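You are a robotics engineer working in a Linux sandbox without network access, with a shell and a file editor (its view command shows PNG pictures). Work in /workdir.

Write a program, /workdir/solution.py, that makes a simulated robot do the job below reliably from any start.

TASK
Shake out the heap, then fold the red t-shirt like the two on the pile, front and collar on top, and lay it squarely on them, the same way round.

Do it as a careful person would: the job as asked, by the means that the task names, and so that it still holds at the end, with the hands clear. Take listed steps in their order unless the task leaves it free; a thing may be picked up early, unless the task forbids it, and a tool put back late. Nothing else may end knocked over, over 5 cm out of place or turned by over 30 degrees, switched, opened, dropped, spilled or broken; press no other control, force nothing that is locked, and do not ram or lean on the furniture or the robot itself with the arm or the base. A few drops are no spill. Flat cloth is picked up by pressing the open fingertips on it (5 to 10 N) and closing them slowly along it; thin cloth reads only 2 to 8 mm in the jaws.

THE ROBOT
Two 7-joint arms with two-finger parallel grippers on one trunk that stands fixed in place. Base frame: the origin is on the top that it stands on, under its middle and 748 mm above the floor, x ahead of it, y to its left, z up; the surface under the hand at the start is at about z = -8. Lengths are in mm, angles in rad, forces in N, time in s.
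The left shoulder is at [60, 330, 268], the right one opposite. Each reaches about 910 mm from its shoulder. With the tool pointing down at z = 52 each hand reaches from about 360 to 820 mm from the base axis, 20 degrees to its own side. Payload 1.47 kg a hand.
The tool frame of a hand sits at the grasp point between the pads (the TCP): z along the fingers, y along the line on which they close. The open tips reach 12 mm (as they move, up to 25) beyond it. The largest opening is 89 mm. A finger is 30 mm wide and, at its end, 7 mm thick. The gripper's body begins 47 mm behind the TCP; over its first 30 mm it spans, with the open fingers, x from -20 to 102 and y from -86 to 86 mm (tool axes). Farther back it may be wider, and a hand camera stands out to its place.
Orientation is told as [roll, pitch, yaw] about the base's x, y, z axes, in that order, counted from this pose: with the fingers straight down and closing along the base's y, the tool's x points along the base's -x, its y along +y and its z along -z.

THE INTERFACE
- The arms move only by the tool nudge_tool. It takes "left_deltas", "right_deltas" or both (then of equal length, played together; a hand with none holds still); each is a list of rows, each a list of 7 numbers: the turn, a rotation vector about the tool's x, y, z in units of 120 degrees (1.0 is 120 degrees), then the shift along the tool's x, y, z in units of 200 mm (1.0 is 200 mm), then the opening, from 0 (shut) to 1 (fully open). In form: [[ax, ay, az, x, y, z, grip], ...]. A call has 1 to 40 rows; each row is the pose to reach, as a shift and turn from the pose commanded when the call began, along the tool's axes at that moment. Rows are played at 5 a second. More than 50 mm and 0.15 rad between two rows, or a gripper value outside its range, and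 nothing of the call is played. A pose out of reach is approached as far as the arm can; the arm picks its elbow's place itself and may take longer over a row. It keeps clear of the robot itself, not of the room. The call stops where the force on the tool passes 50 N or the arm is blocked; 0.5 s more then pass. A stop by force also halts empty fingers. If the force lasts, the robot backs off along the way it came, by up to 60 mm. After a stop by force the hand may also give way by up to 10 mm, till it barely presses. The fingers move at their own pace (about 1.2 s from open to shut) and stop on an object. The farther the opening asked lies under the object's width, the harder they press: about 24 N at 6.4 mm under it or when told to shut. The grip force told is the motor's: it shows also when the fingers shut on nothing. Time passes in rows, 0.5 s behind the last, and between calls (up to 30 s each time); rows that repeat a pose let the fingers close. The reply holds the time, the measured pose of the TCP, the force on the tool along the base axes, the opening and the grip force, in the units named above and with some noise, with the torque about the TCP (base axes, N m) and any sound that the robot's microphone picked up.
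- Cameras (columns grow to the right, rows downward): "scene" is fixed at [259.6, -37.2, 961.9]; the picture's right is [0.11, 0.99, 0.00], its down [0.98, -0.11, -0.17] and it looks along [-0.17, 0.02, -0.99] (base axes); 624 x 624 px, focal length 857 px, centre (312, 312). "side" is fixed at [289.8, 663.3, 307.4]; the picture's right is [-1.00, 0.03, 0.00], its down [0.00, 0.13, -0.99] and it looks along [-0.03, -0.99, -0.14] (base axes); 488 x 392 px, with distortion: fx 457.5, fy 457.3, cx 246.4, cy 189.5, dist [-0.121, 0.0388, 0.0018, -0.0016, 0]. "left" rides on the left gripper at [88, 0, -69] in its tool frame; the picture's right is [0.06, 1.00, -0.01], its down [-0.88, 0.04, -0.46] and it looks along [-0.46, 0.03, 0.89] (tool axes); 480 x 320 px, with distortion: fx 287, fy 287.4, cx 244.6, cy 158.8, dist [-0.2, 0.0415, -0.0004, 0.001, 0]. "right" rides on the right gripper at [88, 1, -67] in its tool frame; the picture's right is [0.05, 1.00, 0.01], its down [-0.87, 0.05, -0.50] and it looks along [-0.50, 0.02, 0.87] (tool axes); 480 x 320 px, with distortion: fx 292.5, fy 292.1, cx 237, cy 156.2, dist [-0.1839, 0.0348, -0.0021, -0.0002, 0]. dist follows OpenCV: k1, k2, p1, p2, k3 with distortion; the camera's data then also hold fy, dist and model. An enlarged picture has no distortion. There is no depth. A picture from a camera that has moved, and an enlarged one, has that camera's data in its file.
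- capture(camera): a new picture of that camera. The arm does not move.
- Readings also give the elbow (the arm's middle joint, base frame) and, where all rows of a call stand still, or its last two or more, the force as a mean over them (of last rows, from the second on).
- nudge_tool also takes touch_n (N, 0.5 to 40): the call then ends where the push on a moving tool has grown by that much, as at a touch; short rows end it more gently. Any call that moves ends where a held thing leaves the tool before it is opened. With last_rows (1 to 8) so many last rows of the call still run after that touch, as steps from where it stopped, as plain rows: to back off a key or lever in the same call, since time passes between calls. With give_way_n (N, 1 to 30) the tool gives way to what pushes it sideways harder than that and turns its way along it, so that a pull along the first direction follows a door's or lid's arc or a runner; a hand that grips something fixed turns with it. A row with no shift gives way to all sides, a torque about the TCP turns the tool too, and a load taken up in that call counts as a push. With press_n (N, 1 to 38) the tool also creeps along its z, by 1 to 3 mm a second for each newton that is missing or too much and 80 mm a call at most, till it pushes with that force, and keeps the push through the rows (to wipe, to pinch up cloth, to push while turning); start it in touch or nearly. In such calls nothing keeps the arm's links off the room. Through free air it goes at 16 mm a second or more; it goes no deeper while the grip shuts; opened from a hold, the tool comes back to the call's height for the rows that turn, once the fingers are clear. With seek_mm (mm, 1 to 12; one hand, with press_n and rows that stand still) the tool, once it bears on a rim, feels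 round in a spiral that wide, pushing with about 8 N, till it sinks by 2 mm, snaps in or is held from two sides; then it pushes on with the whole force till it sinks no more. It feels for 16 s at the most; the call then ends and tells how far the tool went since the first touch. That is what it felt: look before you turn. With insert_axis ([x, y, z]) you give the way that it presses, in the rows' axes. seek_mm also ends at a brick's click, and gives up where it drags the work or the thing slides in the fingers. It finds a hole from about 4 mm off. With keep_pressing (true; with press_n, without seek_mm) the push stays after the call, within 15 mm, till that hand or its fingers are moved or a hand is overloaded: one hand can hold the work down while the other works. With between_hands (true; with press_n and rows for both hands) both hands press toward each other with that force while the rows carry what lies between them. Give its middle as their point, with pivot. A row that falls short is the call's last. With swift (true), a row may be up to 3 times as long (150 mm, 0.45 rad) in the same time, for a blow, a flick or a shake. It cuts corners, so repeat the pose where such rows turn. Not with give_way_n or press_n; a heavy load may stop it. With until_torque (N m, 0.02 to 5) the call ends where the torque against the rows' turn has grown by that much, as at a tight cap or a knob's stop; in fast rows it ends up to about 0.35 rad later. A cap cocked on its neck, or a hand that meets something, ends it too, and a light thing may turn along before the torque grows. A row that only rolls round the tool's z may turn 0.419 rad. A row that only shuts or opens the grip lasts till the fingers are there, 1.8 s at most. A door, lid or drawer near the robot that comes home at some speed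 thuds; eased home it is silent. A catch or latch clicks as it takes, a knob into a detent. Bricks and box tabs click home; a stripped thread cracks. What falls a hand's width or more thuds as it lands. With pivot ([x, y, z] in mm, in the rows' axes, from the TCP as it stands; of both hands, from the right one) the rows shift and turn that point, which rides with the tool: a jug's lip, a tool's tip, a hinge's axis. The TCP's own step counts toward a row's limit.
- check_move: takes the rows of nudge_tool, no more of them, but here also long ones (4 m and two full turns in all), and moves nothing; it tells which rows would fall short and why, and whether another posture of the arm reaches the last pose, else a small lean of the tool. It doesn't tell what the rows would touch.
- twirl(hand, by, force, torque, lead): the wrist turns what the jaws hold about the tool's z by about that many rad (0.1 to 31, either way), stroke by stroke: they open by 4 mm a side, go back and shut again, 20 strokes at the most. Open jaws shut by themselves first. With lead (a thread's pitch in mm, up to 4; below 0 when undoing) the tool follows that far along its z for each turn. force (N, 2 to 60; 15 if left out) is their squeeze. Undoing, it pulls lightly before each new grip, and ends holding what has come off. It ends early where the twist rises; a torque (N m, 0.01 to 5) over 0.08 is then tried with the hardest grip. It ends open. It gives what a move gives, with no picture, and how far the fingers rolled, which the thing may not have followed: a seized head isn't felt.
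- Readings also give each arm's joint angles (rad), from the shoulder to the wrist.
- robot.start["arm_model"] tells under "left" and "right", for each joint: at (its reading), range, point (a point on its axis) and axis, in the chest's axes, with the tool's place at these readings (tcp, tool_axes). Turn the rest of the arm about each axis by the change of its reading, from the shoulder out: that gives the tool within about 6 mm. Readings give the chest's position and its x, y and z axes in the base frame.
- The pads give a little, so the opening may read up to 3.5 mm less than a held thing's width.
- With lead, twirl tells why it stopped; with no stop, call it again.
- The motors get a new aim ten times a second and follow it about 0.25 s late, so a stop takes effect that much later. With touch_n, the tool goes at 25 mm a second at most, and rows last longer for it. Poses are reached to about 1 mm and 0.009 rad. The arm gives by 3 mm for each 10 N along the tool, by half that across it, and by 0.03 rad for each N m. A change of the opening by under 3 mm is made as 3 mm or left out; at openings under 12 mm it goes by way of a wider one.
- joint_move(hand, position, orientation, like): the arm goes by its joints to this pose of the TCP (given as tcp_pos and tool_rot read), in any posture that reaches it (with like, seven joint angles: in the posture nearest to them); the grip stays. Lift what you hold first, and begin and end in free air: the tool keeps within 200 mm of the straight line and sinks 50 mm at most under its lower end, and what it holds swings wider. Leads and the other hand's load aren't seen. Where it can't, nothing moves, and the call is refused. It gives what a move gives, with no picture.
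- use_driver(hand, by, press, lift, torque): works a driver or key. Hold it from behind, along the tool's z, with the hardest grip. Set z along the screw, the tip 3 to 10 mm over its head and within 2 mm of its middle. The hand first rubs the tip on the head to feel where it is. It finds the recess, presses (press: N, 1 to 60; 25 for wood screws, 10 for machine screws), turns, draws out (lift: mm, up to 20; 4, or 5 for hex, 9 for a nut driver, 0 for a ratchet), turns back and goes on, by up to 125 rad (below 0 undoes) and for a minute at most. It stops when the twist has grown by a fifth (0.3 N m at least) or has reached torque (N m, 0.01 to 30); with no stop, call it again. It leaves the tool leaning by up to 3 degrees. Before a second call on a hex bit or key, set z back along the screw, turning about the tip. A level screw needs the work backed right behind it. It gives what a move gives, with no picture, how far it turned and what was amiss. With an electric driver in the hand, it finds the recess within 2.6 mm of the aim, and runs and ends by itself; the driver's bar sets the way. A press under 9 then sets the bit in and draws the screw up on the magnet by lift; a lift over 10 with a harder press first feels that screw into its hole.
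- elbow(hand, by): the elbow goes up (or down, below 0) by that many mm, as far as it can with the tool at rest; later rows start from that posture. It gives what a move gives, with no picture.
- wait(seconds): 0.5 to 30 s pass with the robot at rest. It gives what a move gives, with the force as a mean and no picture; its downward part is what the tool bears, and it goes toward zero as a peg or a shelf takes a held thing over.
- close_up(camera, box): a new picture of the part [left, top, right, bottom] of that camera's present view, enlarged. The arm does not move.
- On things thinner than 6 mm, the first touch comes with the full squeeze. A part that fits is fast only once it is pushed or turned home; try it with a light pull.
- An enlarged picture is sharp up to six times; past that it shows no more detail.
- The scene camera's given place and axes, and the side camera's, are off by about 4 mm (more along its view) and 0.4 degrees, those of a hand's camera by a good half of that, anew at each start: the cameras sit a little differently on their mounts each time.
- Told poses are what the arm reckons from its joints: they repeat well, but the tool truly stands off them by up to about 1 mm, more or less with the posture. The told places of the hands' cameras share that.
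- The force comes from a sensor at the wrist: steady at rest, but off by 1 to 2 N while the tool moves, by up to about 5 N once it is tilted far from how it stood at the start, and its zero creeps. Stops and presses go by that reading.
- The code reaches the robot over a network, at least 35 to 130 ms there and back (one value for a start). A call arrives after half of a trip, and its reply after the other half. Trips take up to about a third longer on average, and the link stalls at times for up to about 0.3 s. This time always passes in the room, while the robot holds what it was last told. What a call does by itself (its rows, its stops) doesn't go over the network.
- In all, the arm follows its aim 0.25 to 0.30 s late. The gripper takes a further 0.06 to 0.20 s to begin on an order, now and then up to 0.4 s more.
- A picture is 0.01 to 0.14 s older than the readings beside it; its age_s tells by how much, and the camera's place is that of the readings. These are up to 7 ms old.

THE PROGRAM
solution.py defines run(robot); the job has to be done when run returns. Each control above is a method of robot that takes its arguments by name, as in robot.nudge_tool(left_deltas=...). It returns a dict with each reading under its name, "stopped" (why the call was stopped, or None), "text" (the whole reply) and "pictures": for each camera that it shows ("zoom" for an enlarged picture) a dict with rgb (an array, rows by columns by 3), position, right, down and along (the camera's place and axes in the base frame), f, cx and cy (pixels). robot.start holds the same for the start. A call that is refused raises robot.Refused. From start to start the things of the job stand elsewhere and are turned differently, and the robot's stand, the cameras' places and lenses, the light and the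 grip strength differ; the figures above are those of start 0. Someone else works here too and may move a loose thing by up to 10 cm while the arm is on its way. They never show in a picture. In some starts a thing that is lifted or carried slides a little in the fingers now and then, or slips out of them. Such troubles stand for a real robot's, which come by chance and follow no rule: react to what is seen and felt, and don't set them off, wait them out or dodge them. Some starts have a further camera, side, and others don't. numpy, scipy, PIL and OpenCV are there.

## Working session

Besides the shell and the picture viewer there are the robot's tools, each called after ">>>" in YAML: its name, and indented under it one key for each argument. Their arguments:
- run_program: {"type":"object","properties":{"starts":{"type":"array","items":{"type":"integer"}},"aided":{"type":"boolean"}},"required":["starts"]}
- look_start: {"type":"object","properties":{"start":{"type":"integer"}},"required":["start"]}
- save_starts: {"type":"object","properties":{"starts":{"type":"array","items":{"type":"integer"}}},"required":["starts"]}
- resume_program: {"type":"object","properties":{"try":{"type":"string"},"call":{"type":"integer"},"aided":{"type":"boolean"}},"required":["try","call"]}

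Start 0 reads:
t: 0.0
left_tcp_pos: [479.2, 121.8, 284.3]
left_tool_rot: [0.0, -0.002, -0.002]
left_force: [0.0, 0.0, 0.0]
left_wrist_torque: [0.0, 0.0, 0.0]
left_gripper_width: 88.8
left_finger_force: 0.0
left_joint angles: [0.382, -0.037, 0.077, 1.92, 0.002, 1.257, -2.684]
left_elbow: [97.0, 311.0, 563.1]
right_tcp_pos: [439.1, -264.3, 313.5]
right_tool_rot: [0.0, 0.0, 0.0]
right_force: [0.0, 0.0, 0.0]
right_wrist_torque: [0.0, 0.0, 0.0]
right_gripper_width: 88.8
right_finger_force: 0.0
right_joint angles: [1.492, -0.714, -0.96, 2.082, -0.567, 1.529, -2.445]
right_elbow: [89.0, -502.1, 509.0]
chest position: [0.1, -0.1, 268.0]
chest axes: [[1.0, -0.0002, 0.0], [0.0002, 1.0, 0.0], [0.0, 0.0, 1.0]]
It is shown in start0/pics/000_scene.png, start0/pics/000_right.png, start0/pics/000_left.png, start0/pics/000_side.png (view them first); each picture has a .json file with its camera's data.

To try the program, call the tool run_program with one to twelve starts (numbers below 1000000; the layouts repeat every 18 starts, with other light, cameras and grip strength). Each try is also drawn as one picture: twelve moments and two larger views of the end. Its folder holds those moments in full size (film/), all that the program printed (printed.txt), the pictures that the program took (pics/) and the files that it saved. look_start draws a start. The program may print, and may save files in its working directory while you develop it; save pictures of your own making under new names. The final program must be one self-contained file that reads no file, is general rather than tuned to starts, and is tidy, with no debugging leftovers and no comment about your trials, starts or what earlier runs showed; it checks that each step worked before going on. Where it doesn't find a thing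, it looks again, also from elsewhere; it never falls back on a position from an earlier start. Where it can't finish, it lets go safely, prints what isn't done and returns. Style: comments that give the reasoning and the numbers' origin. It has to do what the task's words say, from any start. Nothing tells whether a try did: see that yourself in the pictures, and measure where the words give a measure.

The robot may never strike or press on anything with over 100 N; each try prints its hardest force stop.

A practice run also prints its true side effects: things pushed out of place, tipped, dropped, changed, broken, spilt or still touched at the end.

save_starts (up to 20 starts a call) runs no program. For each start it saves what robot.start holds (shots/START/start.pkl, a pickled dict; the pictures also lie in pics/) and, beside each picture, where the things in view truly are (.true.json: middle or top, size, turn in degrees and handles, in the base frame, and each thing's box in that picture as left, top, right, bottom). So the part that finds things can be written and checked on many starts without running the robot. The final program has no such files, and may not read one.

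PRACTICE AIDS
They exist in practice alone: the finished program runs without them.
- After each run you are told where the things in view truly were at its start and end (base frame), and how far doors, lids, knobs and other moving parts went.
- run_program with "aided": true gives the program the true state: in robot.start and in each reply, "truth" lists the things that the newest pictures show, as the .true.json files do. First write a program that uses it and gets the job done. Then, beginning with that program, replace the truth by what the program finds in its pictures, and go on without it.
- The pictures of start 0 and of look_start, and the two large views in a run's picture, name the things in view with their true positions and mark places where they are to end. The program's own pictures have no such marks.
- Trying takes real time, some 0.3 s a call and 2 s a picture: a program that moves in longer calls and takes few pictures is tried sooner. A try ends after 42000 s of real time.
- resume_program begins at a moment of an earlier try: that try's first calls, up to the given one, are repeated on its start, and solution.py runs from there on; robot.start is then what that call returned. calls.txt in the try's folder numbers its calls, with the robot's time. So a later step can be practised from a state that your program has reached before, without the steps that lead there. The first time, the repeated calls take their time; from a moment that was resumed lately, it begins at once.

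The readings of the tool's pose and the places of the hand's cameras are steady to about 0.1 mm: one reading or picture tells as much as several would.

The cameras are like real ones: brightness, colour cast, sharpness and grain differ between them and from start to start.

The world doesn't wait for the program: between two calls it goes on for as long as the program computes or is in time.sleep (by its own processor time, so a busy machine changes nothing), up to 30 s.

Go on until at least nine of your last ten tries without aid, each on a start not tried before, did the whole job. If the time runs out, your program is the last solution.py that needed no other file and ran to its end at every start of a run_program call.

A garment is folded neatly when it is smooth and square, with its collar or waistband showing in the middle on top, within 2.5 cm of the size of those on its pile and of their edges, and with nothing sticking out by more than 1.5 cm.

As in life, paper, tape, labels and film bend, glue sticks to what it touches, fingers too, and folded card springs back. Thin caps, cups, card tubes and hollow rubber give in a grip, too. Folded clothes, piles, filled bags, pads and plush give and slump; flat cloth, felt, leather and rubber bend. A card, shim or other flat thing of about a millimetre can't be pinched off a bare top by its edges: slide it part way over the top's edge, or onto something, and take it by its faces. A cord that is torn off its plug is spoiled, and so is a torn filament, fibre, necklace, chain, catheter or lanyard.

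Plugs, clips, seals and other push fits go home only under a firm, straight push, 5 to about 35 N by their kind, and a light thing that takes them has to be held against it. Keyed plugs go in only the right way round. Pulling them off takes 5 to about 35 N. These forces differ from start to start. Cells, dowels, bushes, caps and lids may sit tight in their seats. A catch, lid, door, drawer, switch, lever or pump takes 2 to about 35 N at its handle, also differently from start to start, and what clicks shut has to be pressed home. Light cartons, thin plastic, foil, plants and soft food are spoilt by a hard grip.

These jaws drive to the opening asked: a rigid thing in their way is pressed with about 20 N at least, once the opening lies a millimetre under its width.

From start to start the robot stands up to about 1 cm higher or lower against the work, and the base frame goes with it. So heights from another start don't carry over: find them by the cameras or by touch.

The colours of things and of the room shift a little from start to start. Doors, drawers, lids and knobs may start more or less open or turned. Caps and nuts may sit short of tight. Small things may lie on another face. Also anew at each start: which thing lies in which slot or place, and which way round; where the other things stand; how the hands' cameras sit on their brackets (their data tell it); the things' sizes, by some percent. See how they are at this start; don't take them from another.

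```bash
cd /workdir; ls -laR . | head -50; cat start0/pics/*.json; nproc; free -g; python3 -V
```

```text
.:
total 16
drwxr-xr-x  4 agent agent 4096 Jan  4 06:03 .
drwxr-xr-x 22 root  root  4096 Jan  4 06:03 ..
drwxr-xr-x  2 agent agent 4096 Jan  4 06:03 pics
drwxr-xr-x  3 agent agent 4096 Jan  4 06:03 start0

./pics:
total 8
drwxr-xr-x 2 agent agent 4096 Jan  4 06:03 .
drwxr-xr-x 4 agent agent 4096 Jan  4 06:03 ..

./start0:
total 12
drwxr-xr-x 3 agent agent 4096 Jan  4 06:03 .
drwxr-xr-x 4 agent agent 4096 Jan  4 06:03 ..
drwxr-xr-x 2 agent agent 4096 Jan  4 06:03 pics

./start0/pics:
total 1172
drwxr-xr-x 2 agent agent   4096 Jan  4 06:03 .
drwxr-xr-x 3 agent agent   4096 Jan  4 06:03 ..
-rw-r--r-- 1 agent agent    267 Jan  1  1970 000_left.json
-rw-r--r-- 1 agent agent 182887 Jan  1  1970 000_left.png
-rw-r--r-- 1 agent agent    276 Jan  1  1970 000_right.json
-rw-r--r-- 1 agent agent 208092 Jan  1  1970 000_right.png
-rw-r--r-- 1 agent agent    194 Jan  1  1970 000_scene.json
-rw-r--r-- 1 agent agent 499817 Jan  1  1970 000_scene.png
-rw-r--r-- 1 agent agent    272 Jan  1  1970 000_side.json
-rw-r--r-- 1 agent agent 277035 Jan  1  1970 000_side.png
{"position": [391.5, 121.7, 352.2], "right": [-0.0532, 0.9986, 0.0093], "down": [0.884, 0.0428, 0.4654], "along": [0.4644, 0.033, -0.885], "f": 287.0, "cx": 244.6, "cy": 158.8, "fy": 287.4, "dist": [-0.2, 0.0415, -0.0004, 0.001, 0], "model": "radial", "age_s": 0.039}{"position": [352.2, -263.1, 380.8], "right": [-0.0513, 0.9987, -0.0127], "down": [0.8666, 0.0508, 0.4964], "along": [0.4964, 0.0145, -0.868], "f": 292.5, "cx": 237.0, "cy": 156.2, "fy": 292.1, "dist": [-0.1839, 0.0348, -0.0021, -0.0002, 0], "model": "radial", "age_s": 0.048}{"position": [259.6, -37.2, 961.9], "right": [0.1071, 0.9943, 0.0], "down": [0.9802,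 -0.1056, -0.1674], "along": [-0.1665, 0.0179, -0.9859], "f": 857.2, "cx": 312.0, "cy": 312.0, "age_s": 0.109}{"position": [289.8, 663.3, 307.4], "right": [-0.9994, 0.0349, 0.0], "down": [0.0047, 0.1349, -0.9909], "along": [-0.0346, -0.9902, -0.135], "f": 457.5, "cx": 246.4, "cy": 189.5, "fy": 457.3, "dist": [-0.121, 0.0388, 0.0018, -0.0016, 0], "model": "radial", "age_s": 0.049}2
               total        used        free      shared  buff/cache   available
Mem:               3           0           3           0           0           3
Swap:              0           0           0
Python 3.13.15
```

View /workdir/start0/pics/000_scene.png

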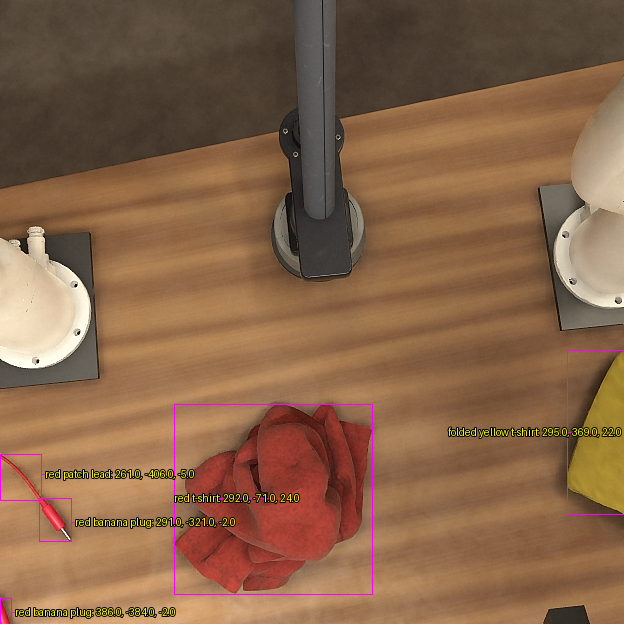

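View /workdir/start0/pics/000_right.png

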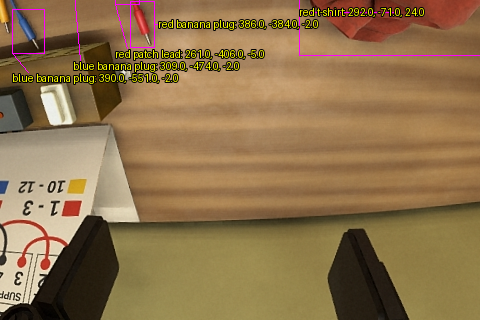

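View /workdir/start0/pics/000_left.png

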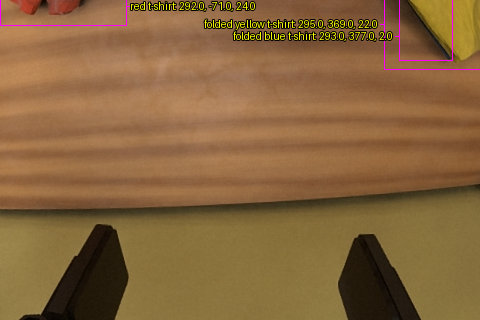

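View /workdir/start0/pics/000_side.png

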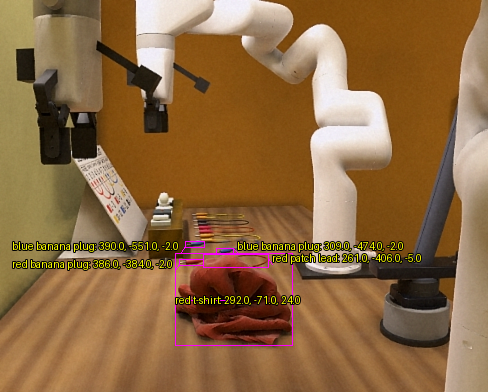

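>>> save_starts:
  starts: [0,1,2,3,4,5,6,7,8,9,10,11,12,13,14,15,16,17]

```text
shots/0: start.pkl, pics/000_scene.true.json, pics/000_right.true.json, pics/000_left.true.json, pics/000_side.true.json
shots/1: start.pkl, pics/000_scene.true.json, pics/000_right.true.json, pics/000_left.true.json, pics/000_side.true.json
shots/2: start.pkl, pics/000_scene.true.json, pics/000_right.true.json, pics/000_left.true.json, pics/000_side.true.json
shots/3: start.pkl, pics/000_scene.true.json, pics/000_right.true.json, pics/000_left.true.json, pics/000_side.true.json
shots/4: start.pkl, pics/000_scene.true.json, pics/000_right.true.json, pics/000_left.true.json, pics/000_side.true.json
shots/5: start.pkl, pics/000_scene.true.json, pics/000_right.true.json, pics/000_left.true.json, pics/000_side.true.json
shots/6: start.pkl, pics/000_scene.true.json, pics/000_right.true.json, pics/000_left.true.json, pics/000_side.true.json
shots/7: start.pkl, pics/000_scene.true.json, pics/000_right.true.json, pics/000_left.true.json, pics/000_side.true.json
shots/8: start.pkl, pics/000_scene.true.json, pics/000_right.true.json, pics/000_left.true.json, pics/000_side.true.json
shots/9: start.pkl, pics/000_scene.true.json, pics/000_right.true.json, pics/000_left.true.json, pics/000_side.true.json
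shots/10: start.pkl, pics/000_scene.true.json, pics/000_right.true.json, pics/000_left.true.json, pics/000_side.true.json
shots/11: start.pkl, pics/000_scene.true.json, pics/000_right.true.json, pics/000_left.true.json, pics/000_side.true.json
shots/12: start.pkl, pics/000_scene.true.json, pics/000_right.true.json, pics/000_left.true.json, pics/000_side.true.json
shots/13: start.pkl, pics/000_scene.true.json, pics/000_right.true.json, pics/000_left.true.json, pics/000_side.true.json
shots/14: start.pkl, pics/000_scene.true.json, pics/000_right.true.json, pics/000_left.true.json, pics/000_side.true.json
shots/15: start.pkl, pics/000_scene.true.json, pics/000_right.true.json, pics/000_left.true.json, pics/000_side.true.json
shots/16: start.pkl, pics/000_scene.true.json, pics/000_right.true.json, pics/000_left.true.json, pics/000_side.true.json
shots/17: start.pkl, pics/000_scene.true.json, pics/000_right.true.json, pics/000_left.true.json, pics/000_side.true.json
```

>>> look_start:
  start: 1

```text
t: 0.0
left_tcp_pos: [432.8, 238.3, 281.2]
left_tool_rot: [0.0, 0.0, 0.0]
left_force: [0.0, 0.0, 0.0]
left_wrist_torque: [0.0, 0.0, 0.0]
left_gripper_width: 88.8
left_finger_force: 0.1
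left_joint angles: [1.265, -0.518, -0.841, 2.192, -0.389, 1.33, -2.552]
left_elbow: [62.9, 451.0, 540.0]
right_tcp_pos: [363.7, -145.3, 337.7]
right_tool_rot: [-0.002, 0.0, -0.002]
right_force: [0.0, 0.0, 0.0]
right_wrist_torque: [0.0, 0.0, 0.0]
right_gripper_width: 88.8
right_finger_force: 0.1
right_joint angles: [1.018, -0.454, -0.367, 2.128, -0.159, 1.443, -2.435]
right_elbow: [32.2, -411.0, 552.8]
chest position: [0.1, 0.2, 268.0]
chest axes: [[1.0, 0.0001, 0.0], [-0.0001, 1.0, 0.0], [0.0, 0.0, 1.0]]
pictures: runs/002_start1/pics/000_scene.png, runs/002_start1/pics/000_right.png, runs/002_start1/pics/000_left.png, runs/002_start1/pics/000_side.png
```

```bash
cd /workdir; ls shots/0 shots/0/pics; cat shots/0/pics/000_scene.true.json; echo; cat shots/0/pics/000_right.true.json; echo; python3 -c "
import pickle
s=pickle.load(open('shots/0/start.pkl','rb'))
for k,v in s.items():
    if k=='pictures':
        for c,p in v.items(): print(c,{a:(b if a!='rgb' else b.shape) for a,b in p.items()})
    else: print(k,v)
"; pip list 2>/dev/null
```

```text
shots/0:
pics
start.pkl

shots/0/pics:
000_left.json
000_left.png
000_left.true.json
000_right.json
000_right.png
000_right.true.json
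000_scene.json
000_scene.png
000_scene.true.json
000_side.json
000_side.png
000_side.true.json
{"time_s": 0.0, "things": [{"name": "red t-shirt", "centre": [292.0, -71.0, 24.0], "corners": [[196.0, -12.0, -4.0], [329.0, -193.0, 1.0], [387.0, -124.0, -6.0], [230.0, 34.0, -4.0]], "top_z": 103.0, "own_corners": [[213.0, -69.0, -6.0], [286.0, -67.0, -6.0], [333.0, -174.0, -7.0], [244.0, 10.0, -7.0]], "lies_open": 0.21, "neck": [374.0, -101.0, -3.0], "box": [174, 404, 372, 594]}, {"name": "red banana plug", "centre": [386.0, -384.0, -2.0], "size": [12.0, 12.0, 56.0], "yaw": -71.0, "tilt": 90, "foot_top_z": [-8.0, 4.0], "box": [0, 598, 11, 624]}, {"name": "red banana plug", "centre": [291.0, -321.0, -2.0], "size": [12.0, 12.0, 56.0], "yaw": -57.0, "tilt": 90, "foot_top_z": [-8.0, 4.0], "box": [39, 498, 71, 541]}, {"name": "red patch lead", "centre": [261.0, -406.0, -5.0], "corners": [[205.0, -402.0, -6.0], [236.0, -451.0, -6.0], [361.0, -392.0, -2.0], [269.0, -335.0, -2.0]], "top_z": -2.0, "box": [0, 454, 41, 500]}, {"name": "blue banana plug", "centre": [309.0, -474.0, -2.0], "size": [12.0, 12.0, 56.0], "yaw": -50.0, "tilt": 90, "foot_top_z": [-8.0, 4.0]}, {"name": "folded yellow t-shirt", "centre": [295.0, 369.0, 22.0], "corners": [[178.0, 306.0, 23.0], [298.0, 234.0, 23.0], [421.0, 397.0, 28.0], [262.0, 492.0, 30.0]], "top_z": 33.0, "box": [567, 350, 624, 514]}, {"name": "folded blue t-shirt", "centre": [293.0, 377.0, 2.0], "corners": [[174.0, 320.0, 5.0], [290.0, 243.0, 4.0], [419.0, 399.0, 9.0], [265.0, 501.0, 10.0]], "top_z": 12.0}, {"name": "blue banana plug", "centre": [390.0, -551.0, -2.0], "size": [12.0, 12.0, 56.0], "yaw": -64.0, "tilt": 90, "foot_top_z": [-8.0, 4.0]}]}
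{"time_s": 0.0, "things": [{"name": "red t-shirt", "centre": [292.0, -71.0, 24.0], "corners": [[196.0, -12.0, -4.0], [329.0, -193.0, 1.0], [387.0, -124.0, -6.0], [230.0, 34.0, -4.0]], "top_z": 103.0, "own_corners": [[213.0, -69.0, -6.0], [286.0, -67.0, -6.0], [333.0, -174.0, -7.0], [244.0, 10.0, -7.0]], "lies_open": 0.21, "neck": [374.0, -101.0, -3.0], "box": [299, -36, 494, 55]}, {"name": "red banana plug", "centre": [386.0, -384.0, -2.0], "size": [12.0, 12.0, 56.0], "yaw": -71.0, "tilt": 90, "foot_top_z": [-8.0, 4.0], "box": [130, 1, 154, 47]}, {"name": "red banana plug", "centre": [291.0, -321.0, -2.0], "size": [12.0, 12.0, 56.0], "yaw": -57.0, "tilt": 90, "foot_top_z": [-8.0, 4.0]}, {"name": "red patch lead", "centre": [261.0, -406.0, -5.0], "corners": [[205.0, -402.0, -6.0], [236.0, -451.0, -6.0], [361.0, -392.0, -2.0], [269.0, -335.0, -2.0]], "top_z": -2.0, "box": [115, -34, 139, 4]}, {"name": "blue banana plug", "centre": [309.0, -474.0, -2.0], "size": [12.0, 12.0, 56.0], "yaw": -50.0, "tilt": 90, "foot_top_z": [-8.0, 4.0], "box": [73, -28, 88, -17]}, {"name": "folded yellow t-shirt", "centre": [295.0, 369.0, 22.0], "corners": [[178.0, 306.0, 23.0], [298.0, 234.0, 23.0], [421.0, 397.0, 28.0], [262.0, 492.0, 30.0]], "top_z": 33.0}, {"name": "folded blue t-shirt", "centre": [293.0, 377.0, 2.0], "corners": [[174.0, 320.0, 5.0], [290.0, 243.0, 4.0], [419.0, 399.0, 9.0], [265.0, 501.0, 10.0]], "top_z": 12.0}, {"name": "blue banana plug", "centre": [390.0, -551.0, -2.0], "size": [12.0, 12.0, 56.0], "yaw": -64.0, "tilt": 90, "foot_top_z": [-8.0, 4.0], "box": [12, 9, 44, 53]}]}
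stopped None
text t: 0.0
left_tcp_pos: [479.2, 121.8, 284.3]
left_tool_rot: [0.0, -0.002, -0.002]
left_force: [0.0, 0.0, 0.0]
left_wrist_torque: [0.0, 0.0, 0.0]
left_gripper_width: 88.8
left_finger_force: 0.0
left_joint angles: [0.382, -0.037, 0.077, 1.92, 0.002, 1.257, -2.684]
left_elbow: [97.0, 311.0, 563.1]
right_tcp_pos: [439.1, -264.3, 313.5]
right_tool_rot: [0.0, 0.0, 0.0]
right_force: [0.0, 0.0, 0.0]
right_wrist_torque: [0.0, 0.0, 0.0]
right_gripper_width: 88.8
right_finger_force: 0.0
right_joint angles: [1.492, -0.714, -0.96, 2.082, -0.567, 1.529, -2.445]
right_elbow: [89.0, -502.1, 509.0]
chest position: [0.1, -0.1, 268.0]
chest axes: [[1.0, -0.0002, 0.0], [0.0002, 1.0, 0.0], [0.0, 0.0, 1.0]]
t 0.0
left_tcp_pos [479.2, 121.8, 284.3]
left_tool_rot [0.0, -0.002, -0.002]
left_force [0.0, 0.0, 0.0]
left_wrist_torque [0.0, 0.0, 0.0]
left_gripper_width 88.8
left_finger_force 0.0
left_joint angles [0.382, -0.037, 0.077, 1.92, 0.002, 1.257, -2.684]
left_elbow [97.0, 311.0, 563.1]
right_tcp_pos [439.1, -264.3, 313.5]
right_tool_rot [0.0, 0.0, 0.0]
right_force [0.0, 0.0, 0.0]
right_wrist_torque [0.0, 0.0, 0.0]
right_gripper_width 88.8
right_finger_force 0.0
right_joint angles [1.492, -0.714, -0.96, 2.082, -0.567, 1.529, -2.445]
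right_elbow [89.0, -502.1, 509.0]
chest position [0.1, -0.1, 268.0]
chest axes [[1.0, -0.0002, 0.0], [0.0002, 1.0, 0.0], [0.0, 0.0, 1.0]]
scene {'position': array([259.6, -37.2, 961.9]), 'right': array([0.1071, 0.9943, 0.    ]), 'down': array([ 0.9802, -0.1056, -0.1674]), 'along': array([-0.1665,  0.0179, -0.9859]), 'f': 857.2, 'cx': 312.0, 'cy': 312.0, 'age_s': 0.109, 'rgb': (624, 624, 3)}
right {'position': array([ 352.2, -263.1,  380.8]), 'right': array([-0.0513,  0.9987, -0.0127]), 'down': array([0.8666, 0.0508, 0.4964]), 'along': array([ 0.4964,  0.0145, -0.868 ]), 'f': 292.5, 'cx': 237.0, 'cy': 156.2, 'fy': 292.1, 'dist': array([-0.1839,  0.0348, -0.0021, -0.0002,  0.    ]), 'model': 'radial', 'age_s': 0.048, 'rgb': (320, 480, 3)}
left {'position': array([391.5, 121.7, 352.2]), 'right': array([-0.0532,  0.9986,  0.0093]), 'down': array([0.884 , 0.0428, 0.4654]), 'along': array([ 0.4644,  0.033 , -0.885 ]), 'f': 287.0, 'cx': 244.6, 'cy': 158.8, 'fy': 287.4, 'dist': array([-0.2   ,  0.0415, -0.0004,  0.001 ,  0.    ]), 'model': 'radial', 'age_s': 0.039, 'rgb': (320, 480, 3)}
side {'position': array([289.8, 663.3, 307.4]), 'right': array([-0.9994,  0.0349,  0.    ]), 'down': array([ 0.0047,  0.1349, -0.9909]), 'along': array([-0.0346, -0.9902, -0.135 ]), 'f': 457.5, 'cx': 246.4, 'cy': 189.5, 'fy': 457.3, 'dist': array([-0.121 ,  0.0388,  0.0018, -0.0016,  0.    ]), 'model': 'radial', 'age_s': 0.049, 'rgb': (392, 488, 3)}
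arm_model {'left': {'at': [0.38275, -0.03613, 0.07697, 1.91951, 0.00227, 1.25681, -2.68414], 'range': [[-3.05433, 3.05433], [-2.02458, 2.05949], [-3.05433, 3.05433], [-0.05236, 3.15905], [-3.05433, 3.05433], [-1.65806, 3.10669], [-3.05433, 3.05433]], 'point': [[60.0, 330.0, 0.0], [60.0, 330.0, 0.0], [50.2, 334.0, 292.8], [97.2, 310.7, 294.7], [410.7, 155.6, 263.1], [410.7, 155.6, 263.1], [478.9, 121.9, 166.2]], 'axis': [[0.0, 0.0, -1.0], [0.3734, 0.9277, 0.0], [0.0336, -0.0135, -0.9993], [0.4436, 0.8962, 0.0028], [-0.8532, 0.4213, 0.3076], [0.443, 0.8965, 0.0006], [-0.0015, 0.0001, 1.0]], 'slides': [False, False, False, False, False, False, False], 'tcp': [479.2, 121.9, 16.4], 'tool_axes': [[-1.0, 0.0014, -0.0015], [0.0014, 1.0, -0.0001], [0.0015, -0.0001, -1.0]]}, 'right': {'at': [1.49191, -0.71454, -0.95923, 2.082, -0.56653, 1.52943, -2.44556], 'range': [[-3.05433, 3.05433], [-2.02458, 2.05949], [-3.05433, 3.05433], [-0.05236, 3.15905], [-3.05433, 3.05433], [-1.65806, 3.10669], [-3.05433, 3.05433]], 'point': [[60.0, -330.0, 0.0], [60.0, -330.0, 0.0], [44.9, -521.4, 221.4], [89.5, -502.1, 241.1], [380.9, -312.9, 292.2], [380.9, -312.9, 292.2], [439.2, -264.2, 195.2]], 'axis': [[0.0, 0.0, 1.0], [-0.9969, 0.0788, 0.0], [-0.0516, -0.6532, 0.7555], [-0.5237, 0.6618, 0.5364], [0.7669, 0.6405, -0.0415], [-0.641, 0.7675, 0.0003], [-0.0002, 0.0001, -1.0]], 'slides': [False, False, False, False, False, False, False], 'tcp': [439.2, -264.2, 45.4], 'tool_axes': [[-1.0, 0.0002, 0.0002], [0.0002, 1.0, 0.0001], [-0.0002, 0.0001, -1.0]]}}
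```

```bash
cd /workdir; mkdir -p tmp; cat > mont.py <<'E'
import sys,cv2,numpy as np
def mont(ims,cols,w=None):
    if w: ims=[cv2.resize(i,(w,int(i.shape[0]*w/i.shape[1])),interpolation=cv2.INTER_AREA) for i in ims]
    H=max(i.shape[0] for i in ims);W=max(i.shape[1] for i in ims)
    rows=(len(ims)+cols-1)//cols
    o=np.zeros((rows*H,cols*W,3),np.uint8)
    for k,i in enumerate(ims):
        o[k//cols*H:k//cols*H+i.shape[0],k%cols*W:k%cols*W+i.shape[1]]=i
    return o
if __name__=='__main__':
    out,cols,w=sys.argv[1],int(sys.argv[2]),int(sys.argv[3])
    ims=[]
    for f in sys.argv[4:]:
        i=cv2.imread(f)
        i=cv2.resize(i,(w,int(i.shape[0]*w/i.shape[1])),interpolation=cv2.INTER_AREA)
        cv2.putText(i,'/'.join(f.split('/')[-3:]).replace('pics/','').replace('.png','')[-28:],(3,12),0,0.4,(255,255,255),1)
        ims.append(i)
    cv2.imwrite(out,mont(ims,cols))
E
python3 mont.py tmp/a.png 6 312 $(for i in $(seq 0 17); do echo shots/$i/pics/000_scene.png; done)
```

```text
(no output)
```

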